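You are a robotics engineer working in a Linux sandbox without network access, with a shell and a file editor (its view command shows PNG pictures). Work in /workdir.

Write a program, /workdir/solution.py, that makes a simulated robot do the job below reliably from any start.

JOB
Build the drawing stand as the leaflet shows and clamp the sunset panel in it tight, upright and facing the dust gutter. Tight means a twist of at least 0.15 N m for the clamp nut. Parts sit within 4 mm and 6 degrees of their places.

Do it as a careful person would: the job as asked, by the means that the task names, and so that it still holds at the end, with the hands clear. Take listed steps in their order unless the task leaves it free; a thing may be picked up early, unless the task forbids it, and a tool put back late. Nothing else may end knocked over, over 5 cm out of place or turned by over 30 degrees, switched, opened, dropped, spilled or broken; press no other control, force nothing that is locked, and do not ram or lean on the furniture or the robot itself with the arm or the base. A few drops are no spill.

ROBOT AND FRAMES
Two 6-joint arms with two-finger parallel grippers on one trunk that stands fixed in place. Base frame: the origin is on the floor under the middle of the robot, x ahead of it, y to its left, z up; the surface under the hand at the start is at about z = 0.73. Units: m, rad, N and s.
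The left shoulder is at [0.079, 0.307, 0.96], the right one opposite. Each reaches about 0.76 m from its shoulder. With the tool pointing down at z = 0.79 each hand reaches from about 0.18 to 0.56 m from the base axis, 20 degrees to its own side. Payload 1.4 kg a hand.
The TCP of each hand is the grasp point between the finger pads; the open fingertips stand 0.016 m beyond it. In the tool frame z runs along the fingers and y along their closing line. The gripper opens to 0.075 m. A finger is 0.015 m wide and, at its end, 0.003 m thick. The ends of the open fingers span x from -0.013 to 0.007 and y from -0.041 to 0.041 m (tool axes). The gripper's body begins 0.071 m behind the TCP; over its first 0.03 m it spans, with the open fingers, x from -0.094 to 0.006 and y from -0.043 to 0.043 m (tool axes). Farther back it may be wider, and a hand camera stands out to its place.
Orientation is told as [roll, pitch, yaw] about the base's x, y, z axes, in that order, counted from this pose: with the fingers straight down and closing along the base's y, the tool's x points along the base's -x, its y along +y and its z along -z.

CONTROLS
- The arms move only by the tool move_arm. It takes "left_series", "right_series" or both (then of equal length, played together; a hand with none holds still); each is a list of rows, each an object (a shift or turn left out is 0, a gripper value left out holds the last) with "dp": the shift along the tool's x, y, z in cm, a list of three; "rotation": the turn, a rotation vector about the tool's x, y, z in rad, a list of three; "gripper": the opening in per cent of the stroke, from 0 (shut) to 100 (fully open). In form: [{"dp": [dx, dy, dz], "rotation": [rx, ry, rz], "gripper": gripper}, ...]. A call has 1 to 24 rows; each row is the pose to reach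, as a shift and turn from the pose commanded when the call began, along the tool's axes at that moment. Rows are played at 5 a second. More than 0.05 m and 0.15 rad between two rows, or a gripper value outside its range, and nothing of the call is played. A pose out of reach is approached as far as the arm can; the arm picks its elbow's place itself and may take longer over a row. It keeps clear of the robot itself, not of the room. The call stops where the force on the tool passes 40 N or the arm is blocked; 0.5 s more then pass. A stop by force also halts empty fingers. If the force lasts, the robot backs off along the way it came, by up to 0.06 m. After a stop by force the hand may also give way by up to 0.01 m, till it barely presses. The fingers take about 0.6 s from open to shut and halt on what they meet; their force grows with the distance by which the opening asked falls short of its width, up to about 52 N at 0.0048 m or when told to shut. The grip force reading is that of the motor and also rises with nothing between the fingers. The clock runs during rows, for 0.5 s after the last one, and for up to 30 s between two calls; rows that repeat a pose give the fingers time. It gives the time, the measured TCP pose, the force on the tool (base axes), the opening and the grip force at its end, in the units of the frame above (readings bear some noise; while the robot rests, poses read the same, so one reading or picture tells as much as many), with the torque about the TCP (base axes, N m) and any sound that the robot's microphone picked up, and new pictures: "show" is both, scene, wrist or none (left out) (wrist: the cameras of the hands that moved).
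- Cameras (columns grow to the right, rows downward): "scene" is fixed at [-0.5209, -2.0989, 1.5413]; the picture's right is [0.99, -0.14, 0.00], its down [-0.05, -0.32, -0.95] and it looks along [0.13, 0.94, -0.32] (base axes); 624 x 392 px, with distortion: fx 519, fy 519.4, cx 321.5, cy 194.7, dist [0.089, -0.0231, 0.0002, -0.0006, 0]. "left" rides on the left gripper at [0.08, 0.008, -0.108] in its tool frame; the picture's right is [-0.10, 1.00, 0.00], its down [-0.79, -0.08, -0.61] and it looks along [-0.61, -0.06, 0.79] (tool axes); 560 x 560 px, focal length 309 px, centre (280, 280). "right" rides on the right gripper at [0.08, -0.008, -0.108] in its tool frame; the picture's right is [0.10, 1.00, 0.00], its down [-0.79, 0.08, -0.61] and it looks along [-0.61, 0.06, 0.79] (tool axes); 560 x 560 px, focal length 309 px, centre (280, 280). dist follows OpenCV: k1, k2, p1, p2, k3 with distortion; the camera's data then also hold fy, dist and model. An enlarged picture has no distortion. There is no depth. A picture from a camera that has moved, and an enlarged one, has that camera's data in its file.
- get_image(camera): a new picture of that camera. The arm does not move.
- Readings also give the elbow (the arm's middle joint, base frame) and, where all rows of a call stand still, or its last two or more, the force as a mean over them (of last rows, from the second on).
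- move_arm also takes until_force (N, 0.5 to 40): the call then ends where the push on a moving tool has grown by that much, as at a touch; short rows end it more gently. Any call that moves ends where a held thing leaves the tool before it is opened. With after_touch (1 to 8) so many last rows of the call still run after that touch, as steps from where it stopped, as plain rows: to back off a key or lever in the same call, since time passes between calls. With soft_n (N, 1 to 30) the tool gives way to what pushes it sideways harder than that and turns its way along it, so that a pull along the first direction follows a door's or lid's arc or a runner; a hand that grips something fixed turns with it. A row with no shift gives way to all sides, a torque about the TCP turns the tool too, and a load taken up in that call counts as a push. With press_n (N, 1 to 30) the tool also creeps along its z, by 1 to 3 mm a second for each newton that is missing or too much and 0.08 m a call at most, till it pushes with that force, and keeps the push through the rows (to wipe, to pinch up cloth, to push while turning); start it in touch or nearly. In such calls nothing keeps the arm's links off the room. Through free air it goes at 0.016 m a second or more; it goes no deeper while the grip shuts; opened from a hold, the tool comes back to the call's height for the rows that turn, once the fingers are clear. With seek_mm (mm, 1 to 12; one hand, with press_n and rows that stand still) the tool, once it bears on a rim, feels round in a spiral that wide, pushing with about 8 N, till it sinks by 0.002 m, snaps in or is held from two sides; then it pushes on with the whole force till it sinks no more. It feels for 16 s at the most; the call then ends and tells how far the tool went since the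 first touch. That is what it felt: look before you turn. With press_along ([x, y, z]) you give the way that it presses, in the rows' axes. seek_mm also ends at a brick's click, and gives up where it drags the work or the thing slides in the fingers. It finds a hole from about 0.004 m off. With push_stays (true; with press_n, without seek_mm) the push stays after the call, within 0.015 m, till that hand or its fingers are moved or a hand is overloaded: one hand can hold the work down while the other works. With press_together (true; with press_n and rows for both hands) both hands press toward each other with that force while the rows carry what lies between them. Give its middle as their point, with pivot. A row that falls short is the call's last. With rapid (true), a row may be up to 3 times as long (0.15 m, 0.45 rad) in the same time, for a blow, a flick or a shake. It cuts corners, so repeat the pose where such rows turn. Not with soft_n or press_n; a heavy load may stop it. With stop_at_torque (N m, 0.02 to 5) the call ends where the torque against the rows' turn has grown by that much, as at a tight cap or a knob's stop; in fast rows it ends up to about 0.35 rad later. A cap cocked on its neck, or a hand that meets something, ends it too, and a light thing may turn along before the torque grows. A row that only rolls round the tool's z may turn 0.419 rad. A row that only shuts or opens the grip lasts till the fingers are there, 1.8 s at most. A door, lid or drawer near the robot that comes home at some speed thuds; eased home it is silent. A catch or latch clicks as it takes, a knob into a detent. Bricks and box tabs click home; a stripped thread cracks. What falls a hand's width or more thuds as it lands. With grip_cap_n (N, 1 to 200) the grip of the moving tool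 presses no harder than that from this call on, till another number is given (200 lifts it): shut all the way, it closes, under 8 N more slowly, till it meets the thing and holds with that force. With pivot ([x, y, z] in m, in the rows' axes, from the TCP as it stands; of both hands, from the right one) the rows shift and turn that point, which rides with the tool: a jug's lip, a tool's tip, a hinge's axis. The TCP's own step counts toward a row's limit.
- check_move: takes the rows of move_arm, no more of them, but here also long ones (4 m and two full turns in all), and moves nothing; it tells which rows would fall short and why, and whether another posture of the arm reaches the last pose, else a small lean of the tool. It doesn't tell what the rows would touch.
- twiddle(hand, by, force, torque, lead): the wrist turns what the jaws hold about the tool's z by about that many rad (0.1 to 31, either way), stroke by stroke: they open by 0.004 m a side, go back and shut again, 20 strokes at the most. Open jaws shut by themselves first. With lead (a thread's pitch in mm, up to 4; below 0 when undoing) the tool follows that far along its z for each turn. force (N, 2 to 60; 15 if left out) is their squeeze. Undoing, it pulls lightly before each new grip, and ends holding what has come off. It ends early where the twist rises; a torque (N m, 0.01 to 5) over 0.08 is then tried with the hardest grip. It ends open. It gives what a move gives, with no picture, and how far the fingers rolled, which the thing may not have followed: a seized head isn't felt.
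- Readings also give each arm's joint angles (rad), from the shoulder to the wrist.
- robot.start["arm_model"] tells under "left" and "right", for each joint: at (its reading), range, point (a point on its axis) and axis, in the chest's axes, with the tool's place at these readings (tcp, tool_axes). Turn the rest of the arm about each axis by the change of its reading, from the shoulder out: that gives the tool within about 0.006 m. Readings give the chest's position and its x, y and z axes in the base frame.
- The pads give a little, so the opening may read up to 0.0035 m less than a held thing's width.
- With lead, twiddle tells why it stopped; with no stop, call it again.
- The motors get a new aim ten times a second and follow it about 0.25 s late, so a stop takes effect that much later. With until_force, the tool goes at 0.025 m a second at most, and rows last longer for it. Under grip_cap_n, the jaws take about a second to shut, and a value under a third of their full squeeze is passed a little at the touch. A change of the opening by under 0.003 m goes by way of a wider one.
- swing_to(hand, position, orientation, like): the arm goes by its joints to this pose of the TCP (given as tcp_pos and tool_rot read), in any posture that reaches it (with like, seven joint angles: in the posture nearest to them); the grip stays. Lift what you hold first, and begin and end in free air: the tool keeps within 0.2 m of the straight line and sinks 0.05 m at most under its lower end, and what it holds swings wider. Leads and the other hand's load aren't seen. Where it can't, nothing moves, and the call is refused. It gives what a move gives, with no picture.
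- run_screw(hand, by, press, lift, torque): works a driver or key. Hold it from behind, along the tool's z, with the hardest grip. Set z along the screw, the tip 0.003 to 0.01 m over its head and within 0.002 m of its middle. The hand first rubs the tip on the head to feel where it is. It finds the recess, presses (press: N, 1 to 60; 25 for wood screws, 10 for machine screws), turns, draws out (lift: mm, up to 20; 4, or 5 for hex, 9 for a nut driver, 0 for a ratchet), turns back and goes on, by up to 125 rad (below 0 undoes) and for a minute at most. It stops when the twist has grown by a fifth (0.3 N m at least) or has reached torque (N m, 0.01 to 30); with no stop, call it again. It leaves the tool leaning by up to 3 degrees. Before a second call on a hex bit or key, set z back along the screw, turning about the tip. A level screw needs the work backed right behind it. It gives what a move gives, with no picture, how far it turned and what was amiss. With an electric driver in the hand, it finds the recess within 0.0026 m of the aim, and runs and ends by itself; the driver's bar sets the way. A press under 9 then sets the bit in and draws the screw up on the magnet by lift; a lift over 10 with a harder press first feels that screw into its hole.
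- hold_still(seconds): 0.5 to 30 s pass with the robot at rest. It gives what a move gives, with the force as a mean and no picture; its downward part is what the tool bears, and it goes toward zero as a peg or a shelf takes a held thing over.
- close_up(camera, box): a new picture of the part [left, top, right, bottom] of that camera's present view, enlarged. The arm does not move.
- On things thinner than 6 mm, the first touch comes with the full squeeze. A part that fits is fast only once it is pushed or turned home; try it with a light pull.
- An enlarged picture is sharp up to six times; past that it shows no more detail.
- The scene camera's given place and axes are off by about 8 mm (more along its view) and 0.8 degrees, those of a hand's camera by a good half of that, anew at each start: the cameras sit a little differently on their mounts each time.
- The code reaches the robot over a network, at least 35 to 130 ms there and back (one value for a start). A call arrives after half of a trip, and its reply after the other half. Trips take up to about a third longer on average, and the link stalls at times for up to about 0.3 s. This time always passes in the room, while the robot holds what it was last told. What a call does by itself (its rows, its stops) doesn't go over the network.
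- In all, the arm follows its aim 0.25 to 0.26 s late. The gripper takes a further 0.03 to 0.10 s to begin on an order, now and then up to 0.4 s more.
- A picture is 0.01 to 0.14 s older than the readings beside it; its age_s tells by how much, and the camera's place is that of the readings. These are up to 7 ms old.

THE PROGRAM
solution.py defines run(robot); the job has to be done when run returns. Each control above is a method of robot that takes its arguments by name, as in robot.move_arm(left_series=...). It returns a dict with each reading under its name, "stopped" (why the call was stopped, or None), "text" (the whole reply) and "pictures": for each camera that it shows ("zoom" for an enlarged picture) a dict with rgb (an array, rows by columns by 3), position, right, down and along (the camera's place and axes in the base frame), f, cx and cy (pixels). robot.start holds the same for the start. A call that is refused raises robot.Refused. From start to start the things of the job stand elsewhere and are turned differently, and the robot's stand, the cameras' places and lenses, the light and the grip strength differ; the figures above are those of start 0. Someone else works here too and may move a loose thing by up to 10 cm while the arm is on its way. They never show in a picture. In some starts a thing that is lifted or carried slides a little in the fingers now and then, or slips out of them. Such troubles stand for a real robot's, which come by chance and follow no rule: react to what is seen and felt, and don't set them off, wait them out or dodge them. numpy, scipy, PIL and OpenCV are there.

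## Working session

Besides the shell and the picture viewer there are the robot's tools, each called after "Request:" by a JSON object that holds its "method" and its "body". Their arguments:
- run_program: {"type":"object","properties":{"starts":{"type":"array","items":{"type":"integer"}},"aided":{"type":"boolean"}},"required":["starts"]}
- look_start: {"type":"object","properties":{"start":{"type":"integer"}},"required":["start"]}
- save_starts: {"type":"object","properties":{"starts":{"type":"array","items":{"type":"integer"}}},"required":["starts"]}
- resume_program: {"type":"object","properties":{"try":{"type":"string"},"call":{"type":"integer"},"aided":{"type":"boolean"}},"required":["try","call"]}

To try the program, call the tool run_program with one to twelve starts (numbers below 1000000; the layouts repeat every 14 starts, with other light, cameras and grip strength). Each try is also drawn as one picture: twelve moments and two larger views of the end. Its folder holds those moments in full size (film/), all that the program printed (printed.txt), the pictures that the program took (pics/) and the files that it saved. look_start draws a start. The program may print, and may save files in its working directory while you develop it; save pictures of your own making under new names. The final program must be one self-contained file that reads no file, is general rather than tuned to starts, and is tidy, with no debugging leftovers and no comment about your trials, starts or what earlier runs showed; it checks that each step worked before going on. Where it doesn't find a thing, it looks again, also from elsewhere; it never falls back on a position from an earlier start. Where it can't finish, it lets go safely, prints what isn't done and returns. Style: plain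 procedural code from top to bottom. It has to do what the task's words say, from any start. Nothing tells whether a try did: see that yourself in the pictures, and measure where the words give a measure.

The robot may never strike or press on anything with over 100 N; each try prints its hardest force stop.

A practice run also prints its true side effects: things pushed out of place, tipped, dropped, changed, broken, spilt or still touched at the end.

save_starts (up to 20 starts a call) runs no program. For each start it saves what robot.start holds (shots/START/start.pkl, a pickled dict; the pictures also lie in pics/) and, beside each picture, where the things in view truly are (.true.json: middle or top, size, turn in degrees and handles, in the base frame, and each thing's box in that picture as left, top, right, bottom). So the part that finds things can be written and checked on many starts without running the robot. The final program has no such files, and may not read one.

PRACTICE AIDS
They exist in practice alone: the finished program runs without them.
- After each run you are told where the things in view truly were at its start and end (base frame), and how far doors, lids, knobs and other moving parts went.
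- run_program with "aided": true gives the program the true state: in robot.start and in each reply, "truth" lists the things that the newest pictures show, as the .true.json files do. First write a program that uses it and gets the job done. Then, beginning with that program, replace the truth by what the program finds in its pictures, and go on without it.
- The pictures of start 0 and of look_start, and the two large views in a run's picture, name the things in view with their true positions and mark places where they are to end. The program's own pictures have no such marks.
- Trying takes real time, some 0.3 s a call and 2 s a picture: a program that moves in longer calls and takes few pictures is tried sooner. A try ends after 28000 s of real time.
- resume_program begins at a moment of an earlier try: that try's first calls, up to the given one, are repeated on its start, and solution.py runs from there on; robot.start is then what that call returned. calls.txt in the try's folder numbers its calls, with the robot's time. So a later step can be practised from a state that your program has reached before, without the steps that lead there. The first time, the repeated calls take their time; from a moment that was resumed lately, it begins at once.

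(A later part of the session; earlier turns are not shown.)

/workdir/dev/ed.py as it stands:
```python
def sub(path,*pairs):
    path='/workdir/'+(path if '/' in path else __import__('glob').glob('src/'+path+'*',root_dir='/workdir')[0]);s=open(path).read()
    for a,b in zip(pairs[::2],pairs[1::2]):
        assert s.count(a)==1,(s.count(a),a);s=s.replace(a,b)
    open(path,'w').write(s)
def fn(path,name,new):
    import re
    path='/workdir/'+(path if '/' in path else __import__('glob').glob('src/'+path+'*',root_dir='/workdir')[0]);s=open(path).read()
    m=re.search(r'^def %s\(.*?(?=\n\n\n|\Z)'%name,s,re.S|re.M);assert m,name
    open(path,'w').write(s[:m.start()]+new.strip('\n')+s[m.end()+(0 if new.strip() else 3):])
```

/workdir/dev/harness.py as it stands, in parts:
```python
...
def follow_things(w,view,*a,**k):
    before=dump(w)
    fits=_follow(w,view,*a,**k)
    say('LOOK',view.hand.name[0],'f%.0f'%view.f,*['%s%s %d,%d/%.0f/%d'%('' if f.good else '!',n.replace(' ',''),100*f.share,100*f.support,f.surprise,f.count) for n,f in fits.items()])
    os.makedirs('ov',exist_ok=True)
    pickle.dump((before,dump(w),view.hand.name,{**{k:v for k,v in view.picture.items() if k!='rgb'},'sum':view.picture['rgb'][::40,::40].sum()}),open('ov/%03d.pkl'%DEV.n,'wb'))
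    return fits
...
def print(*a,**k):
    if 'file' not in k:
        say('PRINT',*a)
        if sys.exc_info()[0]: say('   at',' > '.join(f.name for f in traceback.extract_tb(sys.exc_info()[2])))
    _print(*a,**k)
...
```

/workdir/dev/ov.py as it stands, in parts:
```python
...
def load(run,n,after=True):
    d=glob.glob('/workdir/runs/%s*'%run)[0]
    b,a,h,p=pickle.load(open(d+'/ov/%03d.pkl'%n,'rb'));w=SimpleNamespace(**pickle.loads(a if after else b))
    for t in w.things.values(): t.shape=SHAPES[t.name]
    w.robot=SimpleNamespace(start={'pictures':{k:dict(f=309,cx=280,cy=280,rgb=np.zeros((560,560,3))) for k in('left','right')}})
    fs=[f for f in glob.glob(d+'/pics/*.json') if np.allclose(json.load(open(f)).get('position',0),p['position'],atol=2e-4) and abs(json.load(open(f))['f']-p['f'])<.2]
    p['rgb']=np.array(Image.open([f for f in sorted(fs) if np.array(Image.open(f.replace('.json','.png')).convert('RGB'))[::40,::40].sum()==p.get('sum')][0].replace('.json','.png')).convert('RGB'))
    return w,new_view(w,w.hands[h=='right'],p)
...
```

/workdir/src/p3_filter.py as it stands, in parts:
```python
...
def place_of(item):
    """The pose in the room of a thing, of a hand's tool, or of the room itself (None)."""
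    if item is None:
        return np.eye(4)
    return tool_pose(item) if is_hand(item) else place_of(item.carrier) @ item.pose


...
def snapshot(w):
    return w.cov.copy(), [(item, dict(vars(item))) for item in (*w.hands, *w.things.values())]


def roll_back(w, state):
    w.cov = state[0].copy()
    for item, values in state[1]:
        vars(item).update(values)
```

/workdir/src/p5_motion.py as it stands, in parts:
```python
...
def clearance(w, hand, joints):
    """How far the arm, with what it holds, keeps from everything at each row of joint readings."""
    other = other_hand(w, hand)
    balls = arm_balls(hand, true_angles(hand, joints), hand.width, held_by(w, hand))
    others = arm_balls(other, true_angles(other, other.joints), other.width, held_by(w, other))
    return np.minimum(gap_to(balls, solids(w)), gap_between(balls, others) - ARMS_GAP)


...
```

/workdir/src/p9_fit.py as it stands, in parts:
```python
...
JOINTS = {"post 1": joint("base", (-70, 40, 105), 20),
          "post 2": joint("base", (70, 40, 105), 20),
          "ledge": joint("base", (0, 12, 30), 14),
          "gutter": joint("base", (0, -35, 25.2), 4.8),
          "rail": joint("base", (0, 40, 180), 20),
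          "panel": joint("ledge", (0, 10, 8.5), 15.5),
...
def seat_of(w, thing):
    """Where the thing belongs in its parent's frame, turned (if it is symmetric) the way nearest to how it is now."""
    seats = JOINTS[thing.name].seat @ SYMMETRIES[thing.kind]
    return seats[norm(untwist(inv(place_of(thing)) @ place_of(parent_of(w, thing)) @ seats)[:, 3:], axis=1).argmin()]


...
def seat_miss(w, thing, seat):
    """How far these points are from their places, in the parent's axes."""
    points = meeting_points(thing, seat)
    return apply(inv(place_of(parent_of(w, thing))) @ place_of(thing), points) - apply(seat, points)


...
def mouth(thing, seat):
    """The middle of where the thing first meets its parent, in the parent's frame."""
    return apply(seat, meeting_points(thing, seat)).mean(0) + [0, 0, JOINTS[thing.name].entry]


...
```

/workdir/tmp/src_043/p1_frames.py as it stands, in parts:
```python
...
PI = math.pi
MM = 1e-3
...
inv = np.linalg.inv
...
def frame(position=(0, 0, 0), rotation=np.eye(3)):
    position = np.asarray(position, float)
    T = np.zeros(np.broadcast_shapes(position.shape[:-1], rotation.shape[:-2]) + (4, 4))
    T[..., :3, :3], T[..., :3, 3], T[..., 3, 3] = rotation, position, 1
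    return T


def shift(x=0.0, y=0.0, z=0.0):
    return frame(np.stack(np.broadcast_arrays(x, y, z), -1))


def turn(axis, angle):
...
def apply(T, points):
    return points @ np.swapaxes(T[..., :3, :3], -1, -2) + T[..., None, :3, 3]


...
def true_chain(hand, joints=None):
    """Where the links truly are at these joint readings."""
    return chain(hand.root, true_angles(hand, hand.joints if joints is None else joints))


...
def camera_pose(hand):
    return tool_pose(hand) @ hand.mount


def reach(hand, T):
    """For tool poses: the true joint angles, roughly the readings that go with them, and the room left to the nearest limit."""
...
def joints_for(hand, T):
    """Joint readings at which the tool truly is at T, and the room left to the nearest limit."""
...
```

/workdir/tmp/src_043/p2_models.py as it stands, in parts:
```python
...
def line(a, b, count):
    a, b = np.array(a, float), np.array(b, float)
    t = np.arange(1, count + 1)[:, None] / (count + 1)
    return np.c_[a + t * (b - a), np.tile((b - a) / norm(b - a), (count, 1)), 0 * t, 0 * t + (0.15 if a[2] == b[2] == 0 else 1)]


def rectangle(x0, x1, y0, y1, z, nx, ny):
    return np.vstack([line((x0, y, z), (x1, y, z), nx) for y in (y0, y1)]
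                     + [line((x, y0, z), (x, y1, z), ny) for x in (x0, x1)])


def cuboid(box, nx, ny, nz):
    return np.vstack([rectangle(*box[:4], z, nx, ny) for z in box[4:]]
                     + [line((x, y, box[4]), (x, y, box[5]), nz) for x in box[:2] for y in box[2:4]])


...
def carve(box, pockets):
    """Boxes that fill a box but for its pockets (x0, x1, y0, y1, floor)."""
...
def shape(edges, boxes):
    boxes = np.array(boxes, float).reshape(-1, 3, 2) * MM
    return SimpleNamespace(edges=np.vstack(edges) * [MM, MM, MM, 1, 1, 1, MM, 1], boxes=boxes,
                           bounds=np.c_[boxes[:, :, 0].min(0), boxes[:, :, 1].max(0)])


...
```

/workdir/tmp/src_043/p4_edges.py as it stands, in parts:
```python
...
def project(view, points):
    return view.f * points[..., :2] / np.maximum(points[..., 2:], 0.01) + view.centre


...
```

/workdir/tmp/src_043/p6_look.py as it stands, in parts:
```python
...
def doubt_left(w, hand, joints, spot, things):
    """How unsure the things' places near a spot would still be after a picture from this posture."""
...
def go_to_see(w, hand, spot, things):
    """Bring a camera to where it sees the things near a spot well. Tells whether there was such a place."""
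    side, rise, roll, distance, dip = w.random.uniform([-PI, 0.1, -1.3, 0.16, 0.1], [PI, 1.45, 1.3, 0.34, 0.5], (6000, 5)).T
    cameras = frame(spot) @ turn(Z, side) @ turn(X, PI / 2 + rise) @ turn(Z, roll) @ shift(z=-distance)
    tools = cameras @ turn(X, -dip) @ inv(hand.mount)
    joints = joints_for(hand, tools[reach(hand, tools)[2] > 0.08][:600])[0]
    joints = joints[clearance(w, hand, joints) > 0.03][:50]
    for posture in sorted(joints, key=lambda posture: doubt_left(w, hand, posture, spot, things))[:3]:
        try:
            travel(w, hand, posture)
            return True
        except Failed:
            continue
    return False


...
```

View /workdir/tmp/b.png

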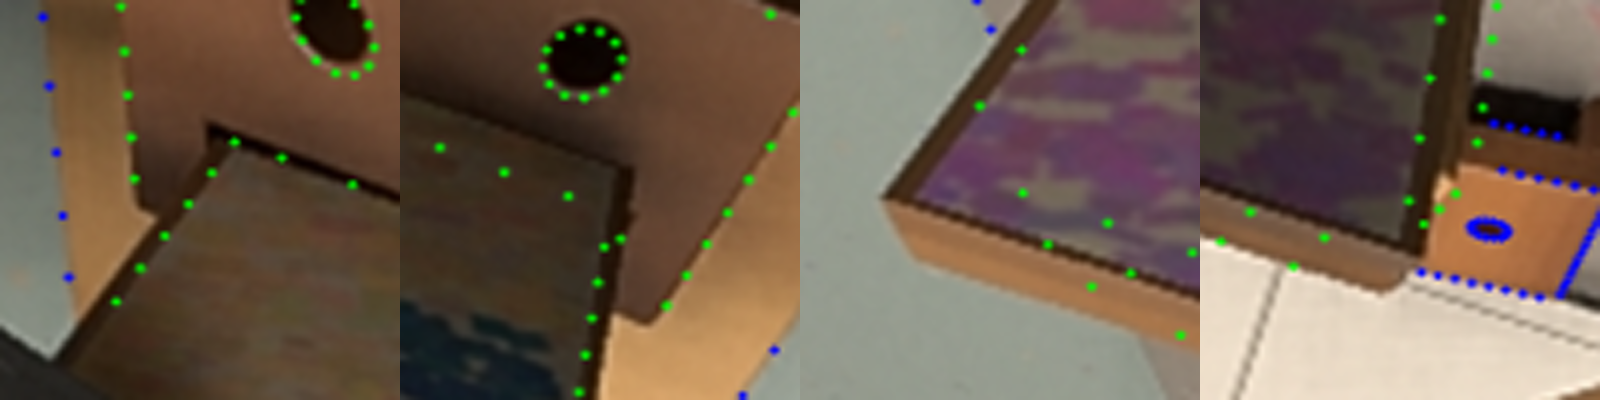

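```bash
cd /workdir/dev; cat > /tmp/t.py <<'EOF'
from ov import *
w,v=load('044_start28',431)
im=v.picture['rgb'];s=560/800
src=(np.array([(851.5,489),(1486,694),(1548.5,322),(1094,164)])-[800,0])*s-.15
dst=np.array([(10,10),(190,10),(190,173),(10,173)])*6.
H=cv2.getPerspectiveTransform(src.astype('f'),dst.astype('f'))
r=cv2.warpPerspective(im,H,(1200,1100),flags=cv2.INTER_CUBIC)
r=(255*(r/255)**.6).astype('uint8')
for k in range(0,200,2): cv2.line(r,(6*k,550),(6*k,560 if k%10 else 570),(0,255,0))
for k in range(0,184,2): cv2.line(r,(600,6*k),(610 if k%10 else 620,6*k),(0,255,0))
Image.fromarray(r).save('../tmp/b.png')
EOF
PYTHONPATH=. python /tmp/t.py; grep -n "LOOK" ../runs/044_start26/dev.txt | awk -F: '{print $2}' | awk '$1>=433 && $1<=439 || $1>=255 && $1<=256' | cut -c1-200; python ov.py 044_start26 255 256 433 434 -c 2 -s 800
```

```text
255 LOOK l f309 ledge 85,72/0/98 base 100,90/1/49 board 97,85/1/42 post1 56,57/1/25 gutter 89,88/3/86
256 LOOK r f309 panel 66,60/0/117 rail 91,89/1/97 block 83,66/1/48 board 89,71/1/84 post2 90,75/1/33 !nut 52,50/1/63
433 LOOK l f309 ledge 90,72/0/96 base 89,45/0/46 board 97,85/1/42 gutter 96,94/3/86
434 LOOK r f309 panel 68,60/0/117 rail 93,90/0/97 block 81,62/0/48 board 89,72/0/85 post2 87,75/0/32 !nut 50,46/0/63
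435 LOOK l f309 ledge 89,73/0/99 base 92,80/0/77 board 100,87/0/40 gutter 94,92/0/85
436 LOOK r f309 panel 70,62/0/117 rail 93,90/0/97 block 79,59/0/48 board 89,72/0/85 post2 87,75/0/32 !nut 53,49/0/64
438 LOOK l f309 ledge 87,62/0/97 base 90,80/0/76 board 100,87/0/40 gutter 91,89/0/85
439 LOOK r f1082 base 96,87/0/27 ledge 84,77/4/51 gutter 65,57/4/32Traceback (most recent call last):
  File "/tmp/t.py", line 1, in <module>
    from ov import *
  File "/workdir/dev/ov.py", line 2, in <module>
    from common import *
  File "/workdir/dev/common.py", line 4, in <module>
    for f in sorted(glob.glob('/workdir/src/[pq][0-9]*.py')): exec(compile(open(f).read(),f,'exec'))
                                                              ~~~~^^^^^^^^^^^^^^^^^^^^^^^^^^^^^^^^^^
  File "/workdir/src/p1_frames.py", line 11, in <module>
    import cv2
ModuleNotFoundError: No module named 'cv2'
```

View /workdir/tmp/b.png

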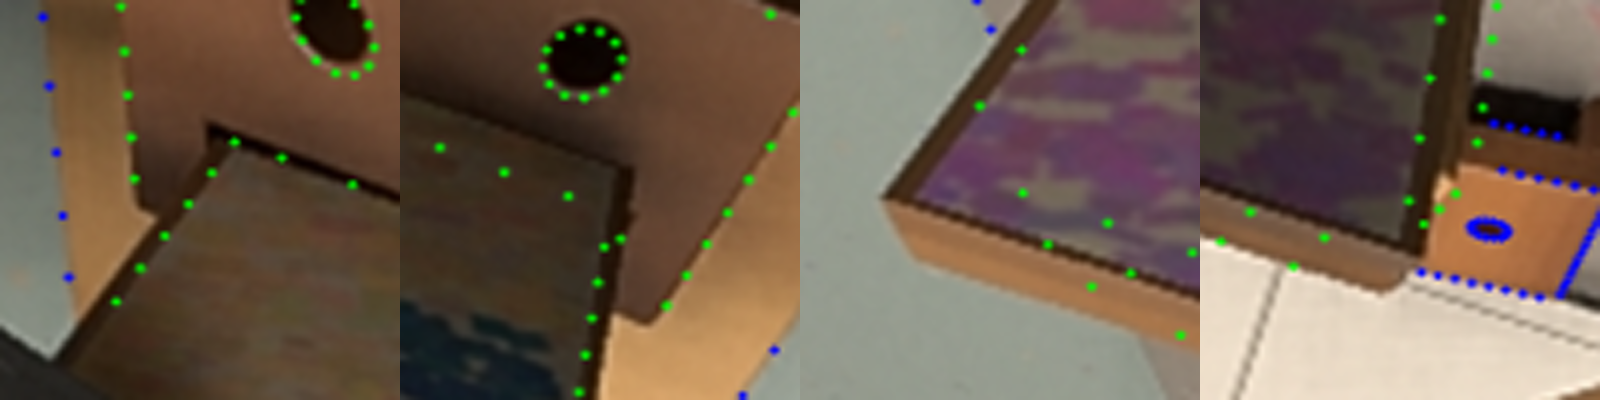

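View /workdir/tmp/a.png

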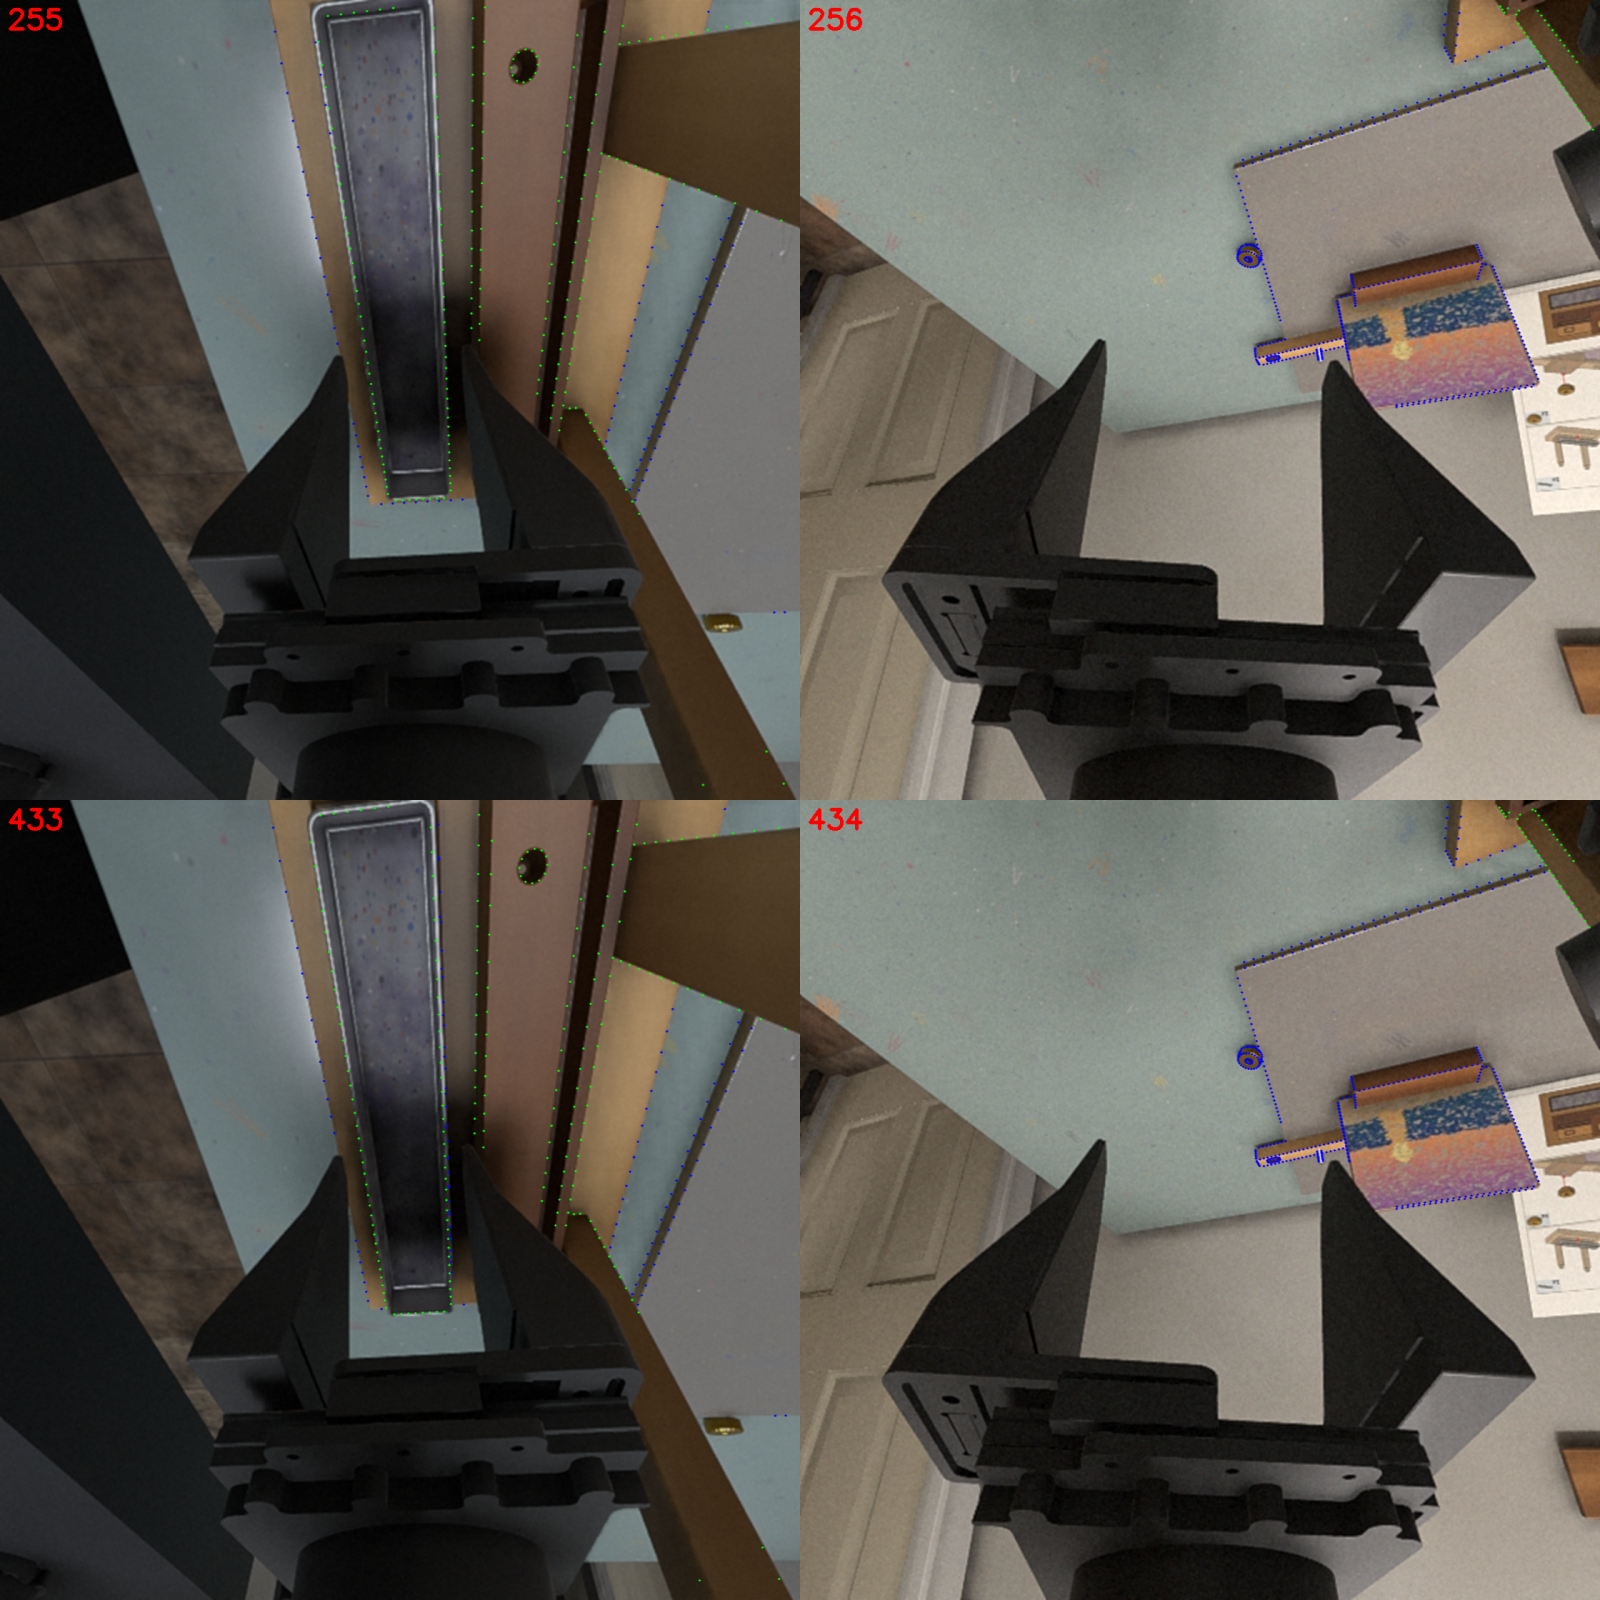

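```bash
cd /workdir/dev; cp /tmp/t.py t_tmp.py; python t_tmp.py; cat > t_tmp.py <<'EOF'
from ov import *
ims=[]
for run,n in(('044_start26',255),('044_start27',294),('044_start28',196),('044_start34',200)):
    w,v=load(run,n);g=w.things['gutter'];b=w.things['base']
    T=inv(camera_pose(v.hand))@place_of(b)@JOINTS['gutter'].seat
    for z in(1.5,19):
        x,y=np.meshgrid(np.arange(-110,110,1/7),np.arange(-20,20,1/7*1.6))
        uv=project(v,apply(T,np.stack([x,y,0*x+z],-1).reshape(-1,3)*MM)).reshape(*x.shape,2).astype('f')
        r=cv2.remap(v.picture['rgb'],uv,None,cv2.INTER_CUBIC);r=(255*(r/255)**.7).astype('uint8')
        for k in(-100,-95,-90,90,95,100): cv2.line(r,(7*(k+110),80),(7*(k+110),95),(0,255,0))
        for k in(-17,-15,-10,10,15,17): cv2.line(r,(760,int(7/1.6*(k+20))),(780,int(7/1.6*(k+20))),(0,255,0))
        ims.append(r)
Image.fromarray(np.vstack(ims)).save('../tmp/a.png')
EOF
python t_tmp.py
```

```text
(no output)
```

View /workdir/tmp/b.png

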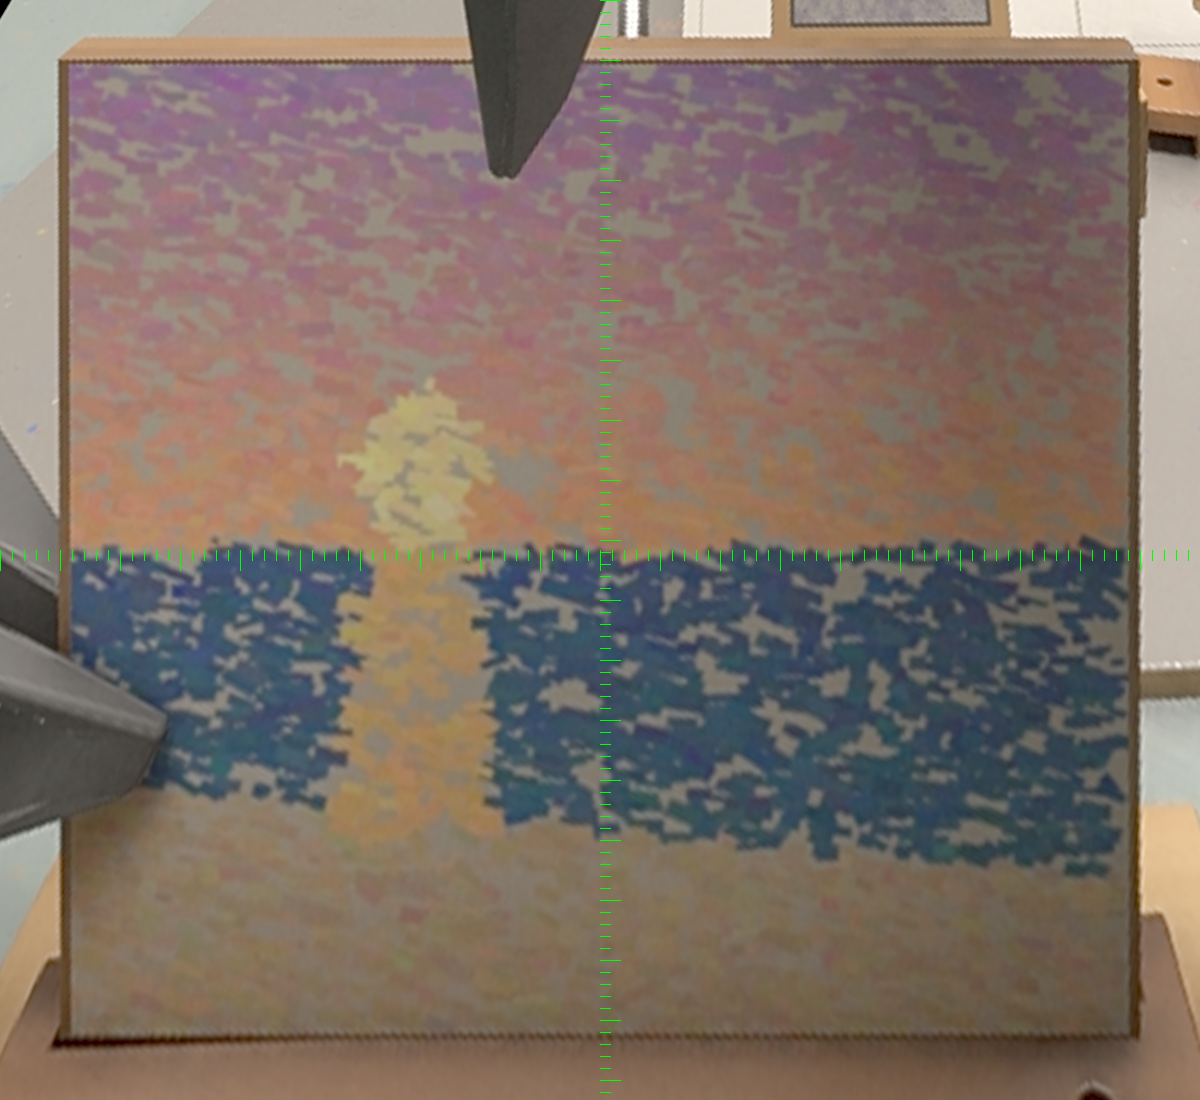

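View /workdir/tmp/a.png

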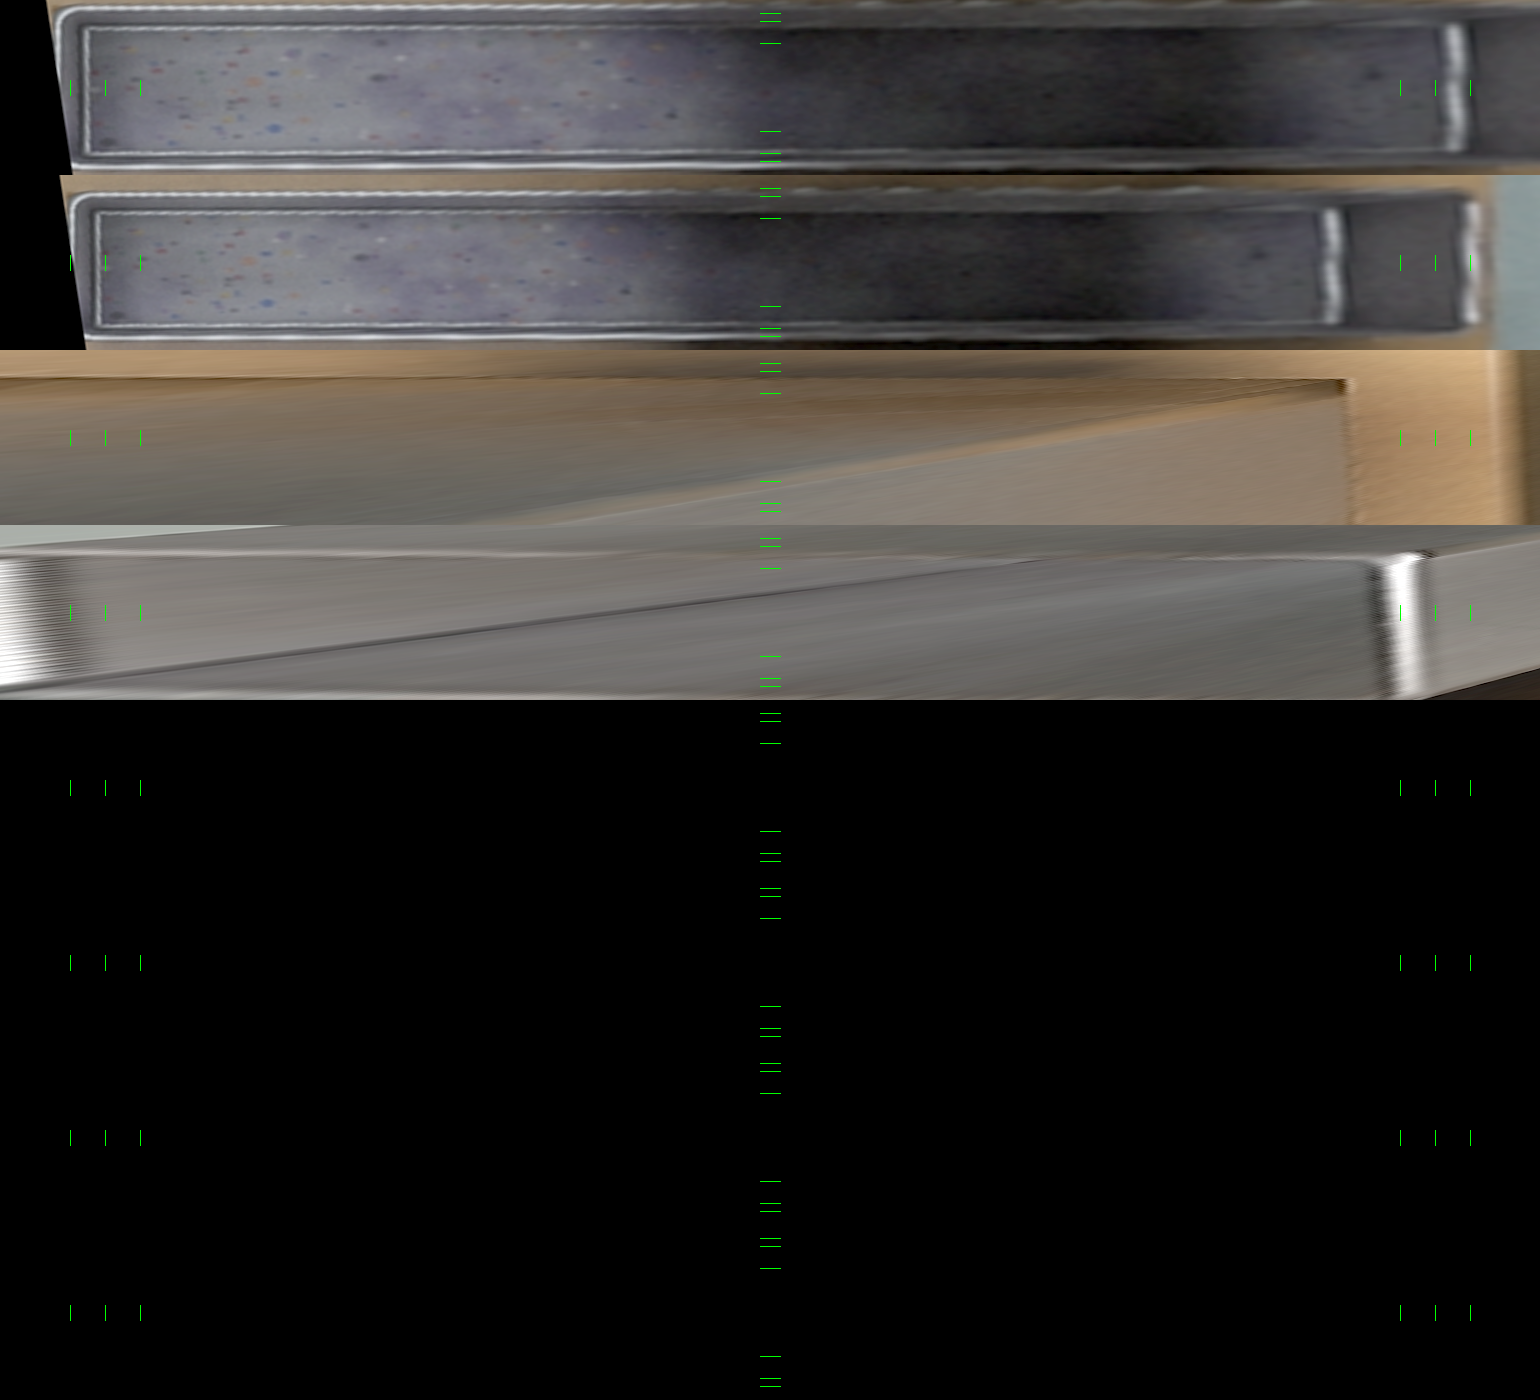

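```bash
cd /workdir/dev; awk '$1>=168 && $1<=196' ../runs/044_start28/dev.txt | cut -c1-150 | sed 's/  */ /g'; cat > t_tmp.py <<'EOF'
from ov import *
for run,n in(('044_start26',255),('044_start28',195)):
    w,v=load(run,n);g=w.things['gutter'];b=w.things['base'];hand=w.hands[1]
    spot=apply(place_of(b),mouth(g,JOINTS['gutter'].seat))[0];print(spot)
    side, rise, roll, distance, dip = w.random.uniform([-PI, 0.1, -1.3, 0.16, 0.1], [PI, 1.45, 1.3, 0.34, 0.5], (6000, 5)).T
    cameras = frame(spot) @ turn(Z, side) @ turn(X, PI / 2 + rise) @ turn(Z, roll) @ shift(z=-distance)
    tools = cameras @ turn(X, -dip) @ inv(hand.mount)
    ok=reach(hand, tools)[2] > 0.08;print(ok.sum())
    joints = joints_for(hand, tools[ok][:600])[0]
    c=clearance(w, hand, joints);print((c>.03).sum(),(c>.02).sum(),(c>.01).sum())
    joints=joints[c>.02][:50]
    d=np.array([doubt_left(w,hand,j,spot,[g,b]) for j in joints])
    for k in np.argsort(d)[:5]: print(d[k]*1e3,(true_chain(hand,joints[k])[6]@hand.mount)[:3,3],clearance(w,hand,joints[k]))
EOF
python t_tmp.py
```

```text
168 LOOK l f309 gutter 100,66/1/50
168 in hand [ 0. 0.7 0.1 -1.7 -13.8 6. ]
168 route 0.015 [809 978 912 802] 3.8s
169 mv l24 p[360.1 34.9 950.7] F[ 2.1 -2.1 0.5] M[-0.02, 0.0, 0.04] w33.2 g52 
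170 mv l20 p[291.2 -94.2 806.9] F[-3.7 5.5 -0.3] M[-0.02, -0.04, -0.02] w33.2 g52 
171 LOOK l f309 base 100,66/1/29 ledge 97,73/1/74 board 100,81/1/32 gutter 100,66/3/43
172 mv l9 p[293.3 -95.3 797.6] F[-2.4 3.4 -1.4] M[-0.01, -0.01, 0.0] w33.2 g52 
173 LOOK l f309 base 100,66/1/29 ledge 98,76/0/70 board 100,80/0/29 gutter 97,66/0/45
174 LOOK r f309 panel 89,77/1/139 rail 93,81/3/169 block 89,76/3/47 board 77,69/2/86 !post2 51,51/1/27 nut 88,85/2/62
175 mv l9 p[294.7 -88.1 789.8] F[-2. 3.8 -0.5] M[0.0, -0.02, -0.03] w33.2 g52 
176 mv l8 p[294.3 -89.2 790. ] F[ 0.5 -1. 0.4] M[-0.02, 0.02, 0.02] w33.2 g52 
177 LOOK l f309 base 100,66/1/28 ledge 100,87/2/74 board 100,80/0/26 gutter 95,66/0/45
178 LOOK r f309 panel 83,67/1/139 rail 93,81/3/169 block 91,80/1/47 board 87,74/1/86 post2 71,70/3/28 nut 82,79/1/63
179 mv l8 p[294.9 -91. 791.5] F[-0.5 2.1 -0.7] M[0.01, -0.01, 0.0] w33.2 g52 
180 mv l8 p[295. -90.5 791.8] F[-1.5 3.7 -0.2] M[-0.02, -0.03, -0.02] w33.2 g52 
181 mv l8 p[294. -89.1 790.7] F[ 0.5 -1.9 0.3] M[0.01, 0.04, -0.05] w33.2 g52 
182 mv l8 p[294.9 -90.5 791. ] F[-1.1 2.1 -0.7] M[0.0, -0.03, -0.01] w33.2 g52 
183 LOOK l f309 base 100,66/0/27 ledge 100,87/0/73 board 96,78/0/29 gutter 95,66/0/45
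184 LOOK r f309 panel 83,67/1/139 rail 94,82/4/169 block 89,76/1/47 board 88,84/1/86 post2 71,70/0/28 nut 85,82/1/63
185 mv l4 p[295. -90. 789.3] F[ 1.8 -3.6 2.7] M[-0.36, -0.06, 0.0] w33.2 g52 
186 mv l1 p[294. -89.7 789.5] F[ 0.1 -0.5 0.8] M[-0.01, 0.02, 0.01] w38.0 g0 
187 mv l16 p[291.9 -89.8 786.8] F[-2.9 3.7 0.1] M[-0.03, -0.03, 0.02] w38.0 g0 
188 mv l1 p[293.5 -89.9 787. ] F[-1.6 1.7 0.5] M[0.02, -0.01, 0.01] w33.2 g52 
189 mv l12 p[ 292.3 -101.6 786.7] F[-2.8 4.4 1. ] M[-0.03, -0.03, 0.01] w33.2 g52 
190 mv l7 p[ 292.2 -102.1 787.2] F[-1.9 4.4 0.3] M[0.0, 0.05, 0.04] w33.2 g52 
191 mv l1 p[ 292.4 -102.2 787.3] F[-0.6 1. -0.4] M[-0.02, 0.03, -0.01] w38.0 g0 
192 mv l15 p[292.3 -96.6 786.5] F[ 0.3 -1. 0.2] M[-0.03, -0.02, 0.02] w38.0 g0 
193 mv l1 p[292.1 -96.5 786.4] F[-1.9 3.2 -0.2] M[-0.02, -0.04, -0.03] w41.2 g0 
194 mv l6 p[291.4 -94.5 824.2] F[ 1.8 -2.9 -0.6] M[-0.03, -0.02, 0.01] w41.2 g0 
194 CHECKPOINT 194 real 566s
194 STEP ['gutter']
195 LOOK l f309 ledge 97,85/0/75 base 92,90/14/70 board 100,83/1/38 gutter 96,90/3/75
196 LOOK r f309 panel 83,68/1/139 rail 94,82/3/169 block 87,74/1/48 board 89,79/1/84 post2 90,75/4/31 nut 85,82/1/63
196 released True [ 1.8 -0.8 -3.4 1.7 -0.8 -3.5 1.8 -0. -1.3 1.6 -0. -1.4]
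196 TRUTH dust gutter [ -0. -36. 13.] yaw 180.0 tilt 0 [0.755, 0.775] base [0.327, -0.101, 0.752] -90.0
[ 0.29 -0.1   0.76]
2567
0 1 2
1.8385574192204532 [ 0.24 -0.42  0.8 ] 0.027721282127372255
[ 0.29 -0.1   0.76]
2462
1 2 4
1.269131515554257 [ 0.25 -0.41  0.85] 0.03186924831433752
1.5972055683010615 [ 0.24 -0.41  0.87] 0.02389538714666339
```

```bash
cd /workdir/dev; python - <<'EOF'
from ed import *
sub('p6_','''    side, rise, roll, distance, dip = w.random.uniform([-PI, 0.1, -1.3, 0.16, 0.1], [PI, 1.45, 1.3, 0.34, 0.5], (6000, 5)).T
    cameras = frame(spot) @ turn(Z, side) @ turn(X, PI / 2 + rise) @ turn(Z, roll) @ shift(z=-distance)
''','''    side, rise, roll, nearness, dip = w.random.uniform([-PI, 0.1, -1.3, 2.2, 0.1], [PI, 1.45, 1.3, 6, 0.5], (6000, 5)).T
    cameras = frame(spot) @ turn(Z, side) @ turn(X, PI / 2 + rise) @ turn(Z, roll) @ shift(z=-1 / nearness)
''','[:600])[0]',')[0]','0.03][:50]','0.03][:70]')
EOF
cat > t_gut.py <<'EOF'
from ov import *
import re
def gut(fl=None,top=19,a=99.7,b=16.7):
    body=[-a,a,-b,b,0,top]
    if fl is None: return shape([cuboid(body,36,8,4)],[body])
    return shape([cuboid(body,36,8,4),rectangle(-fl[0],fl[0],-fl[1],fl[1],fl[2],20,8)],carve(body,[[-a+1,a-1,-b+1,b-1,fl[2]]]))
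cases=[]
for s in(26,27,28,34):
    L=open(glob.glob('/workdir/runs/044_start%d'%s)[0]+'/dev.txt').read().split('\n')
    for i,l in enumerate(L):
        if 'TRUTH dust' in l and 'released' not in L[i-4]: cases.append((s,int(l.split()[0])-1))
cases=cases[::2]+[(26,433)]
D=[load('044_start%d'%s,n,False) for s,n in cases]
for name,sh in dict(old=gut(),a=gut((97.7,14.3,1.5)),b=gut((97.7,14.3,1.5),20,100,17),c=gut((97.7,14.3,2),19.5,99.5,16.5)).items():
    print(name)
    for (w,v),c in zip(D,cases):
        st=snapshot(w);g=w.things['gutter'];g.shape=sh
        f=follow_things(w,v,['gutter','base'])['gutter'];m=seat_miss(w,g,seat_of(w,g))*1e3
        print('  ',c,'%.2f %.2f %.2f'%(f.share,f.support,f.merit),m[:,:2].mean(0),m[:,2]);roll_back(w,st)
EOF
OMP_NUM_THREADS=1 python t_gut.py
```

```text
old
   (26, 255) 0.90 0.88 0.77 [2.29 0.79] [-3.67 -3.7  -0.02 -0.06]
   (26, 320) 0.97 0.94 0.84 [1.29 1.16] [-2.96 -2.97 -2.19 -2.19]
   (26, 396) 0.94 0.89 0.81 [3.29 0.69] [-2.75 -2.65 -2.7  -2.6 ]
   (27, 293) 0.92 0.91 0.84 [0.89 1.1 ] [-2.88 -2.79 -1.45 -1.37]
   (27, 396) 0.94 0.91 0.83 [0.39 0.08] [-3.21 -3.17 -0.05 -0.01]
   (27, 473) 0.91 0.89 0.81 [1.13 0.31] [-3.39 -3.31  0.12  0.2 ]
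   (28, 232) 0.96 0.82 0.85 [ 2.58 -0.32] [-4.2  -4.23  0.19  0.16]
   (28, 301) 0.99 0.91 0.84 [ 0.85 -0.25] [-3.08 -3.08 -1.59 -1.58]
   (28, 363) 0.96 0.82 0.85 [ 2.85 -0.17] [-3.77 -3.72 -0.33 -0.29]
   (34, 236) 0.93 0.91 0.83 [-1.96  0.32] [0.07 0.1  1.75 1.79]
   (34, 303) 0.96 0.91 0.84 [1.72 0.15] [-4.13 -3.9  -1.84 -1.61]
   (34, 358) 0.92 0.90 0.79 [ 0.96 -0.55] [-4.33 -4.2  -1.27 -1.14]
   (26, 433) 0.97 0.94 0.82 [ 3.04 -0.83] [-3.91 -3.88  4.84  4.87]
a
   (26, 255) 0.88 0.86 0.75 [-0.47  0.76] [-2.7  -2.71 -0.34 -0.35]
   (26, 320) 0.93 0.90 0.77 [-1.29  1.09] [-2.67 -2.7  -0.23 -0.25]
   (26, 396) 0.92 0.90 0.78 [0.96 0.63] [-2.65 -2.68 -0.92 -0.95]
   (27, 293) 0.90 0.88 0.78 [-0.24  0.88] [-2.57 -2.82 -0.72 -0.98]
   (27, 396) 0.93 0.91 0.80 [-0.36  0.  ] [-2.36 -2.4   0.2   0.16]
   (27, 473) 0.90 0.88 0.77 [0.1  0.18] [-2.49 -2.55  0.69  0.64]
   (28, 232) 0.91 0.89 0.79 [ 1.38 -0.41] [-3.79 -3.87  1.04  0.95]
   (28, 301) 0.93 0.92 0.79 [-0.22 -0.36] [-2.19 -2.3  -0.89 -1.  ]
   (28, 363) 0.92 0.89 0.80 [ 1.87 -0.3 ] [-3.01 -3.16  0.27  0.11]
   (34, 236) 0.90 0.88 0.75 [-1.07  0.74] [1.22 1.87 0.2  0.85]
   (34, 303) 0.96 0.95 0.80 [0.33 0.16] [-3.69 -3.38 -0.95 -0.65]
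   (34, 358) 0.94 0.92 0.75 [-0.52 -0.47] [-3.83 -3.47 -0.34  0.02]
   (26, 433) 0.91 0.90 0.75 [2.09 0.46] [-3.06 -3.08  4.71  4.69]
b
   (26, 255) 0.96 0.95 0.77 [ 0.24 -0.15] [-0.54 -1.28 -1.72 -2.46]
   (26, 320) 0.94 0.92 0.77 [-1.2   0.18] [-1.43 -2.12 -0.6  -1.3 ]
   (26, 396) 0.91 0.89 0.77 [-0.74  0.51] [-1.66 -1.03 -0.16  0.47]
   (27, 293) 0.90 0.88 0.78 [-1.39  0.01] [-1.55 -2.4   0.91  0.05]
   (27, 396) 0.94 0.90 0.77 [-1.3  -0.09] [-1.02 -0.46 -0.61 -0.06]
   (27, 473) 0.91 0.89 0.78 [-0.69  0.1 ] [-1.59 -1.    0.45  1.04]
   (28, 232) 0.93 0.91 0.82 [-0.39 -0.45] [-4.15 -3.32  2.01  2.84]
   (28, 301) 0.94 0.92 0.80 [-2.17 -0.47] [-2.45 -1.74  0.17  0.87]
   (28, 363) 0.91 0.89 0.81 [-0.33 -0.43] [-3.6  -2.91  1.72  2.41]
   (34, 236) 0.92 0.90 0.77 [-0.71  0.77] [-3.49 -2.53 -0.68  0.29]
   (34, 303) 0.91 0.89 0.77 [-0.82  0.13] [-3.32 -2.34 -0.82  0.16]
   (34, 358) 0.93 0.92 0.78 [-0.78 -0.58] [-2.97 -2.07 -1.07 -0.17]
   (26, 433) 0.94 0.92 0.77 [2.14 0.22] [-1.91 -1.4   3.95  4.46]
c
   (26, 255) 0.93 0.91 0.79 [0.43 0.84] [-1.04 -1.1  -1.49 -1.55]
   (26, 320) 0.91 0.89 0.78 [-1.21  1.05] [-1.51 -1.6  -0.41 -0.5 ]
   (26, 396) 0.94 0.91 0.80 [0.25 0.74] [-1.64 -1.72 -0.54 -0.62]
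   (27, 293) 0.91 0.89 0.80 [-0.71  1.01] [-1.05 -1.19 -0.83 -0.97]
   (27, 396) 0.87 0.84 0.79 [-0.01  0.11] [-1.78 -1.88  1.01  0.9 ]
   (27, 473) 0.90 0.88 0.78 [-0.17  0.27] [-1.51 -1.63  0.59  0.47]
   (28, 232) 0.92 0.89 0.82 [ 0.68 -0.37] [-2.42 -2.44  1.25  1.23]
   (28, 301) 0.93 0.89 0.79 [ 0.2  -0.34] [-1.82 -1.91  0.36  0.27]
   (28, 363) 0.94 0.92 0.83 [ 1.08 -0.28] [-2.   -2.1   0.67  0.57]
   (34, 236) 0.90 0.88 0.79 [0.17 0.94] [-2.95 -2.6  -1.02 -0.67]
   (34, 303) 0.90 0.74 0.79 [0.07 0.28] [-2.73 -2.41 -0.81 -0.49]
   (34, 358) 0.92 0.90 0.78 [-0.39 -0.39] [-2.5  -2.22 -0.91 -0.63]
   (26, 433) 0.89 0.87 0.75 [2.79 0.55] [-1.83 -1.83  4.02  4.02]
```

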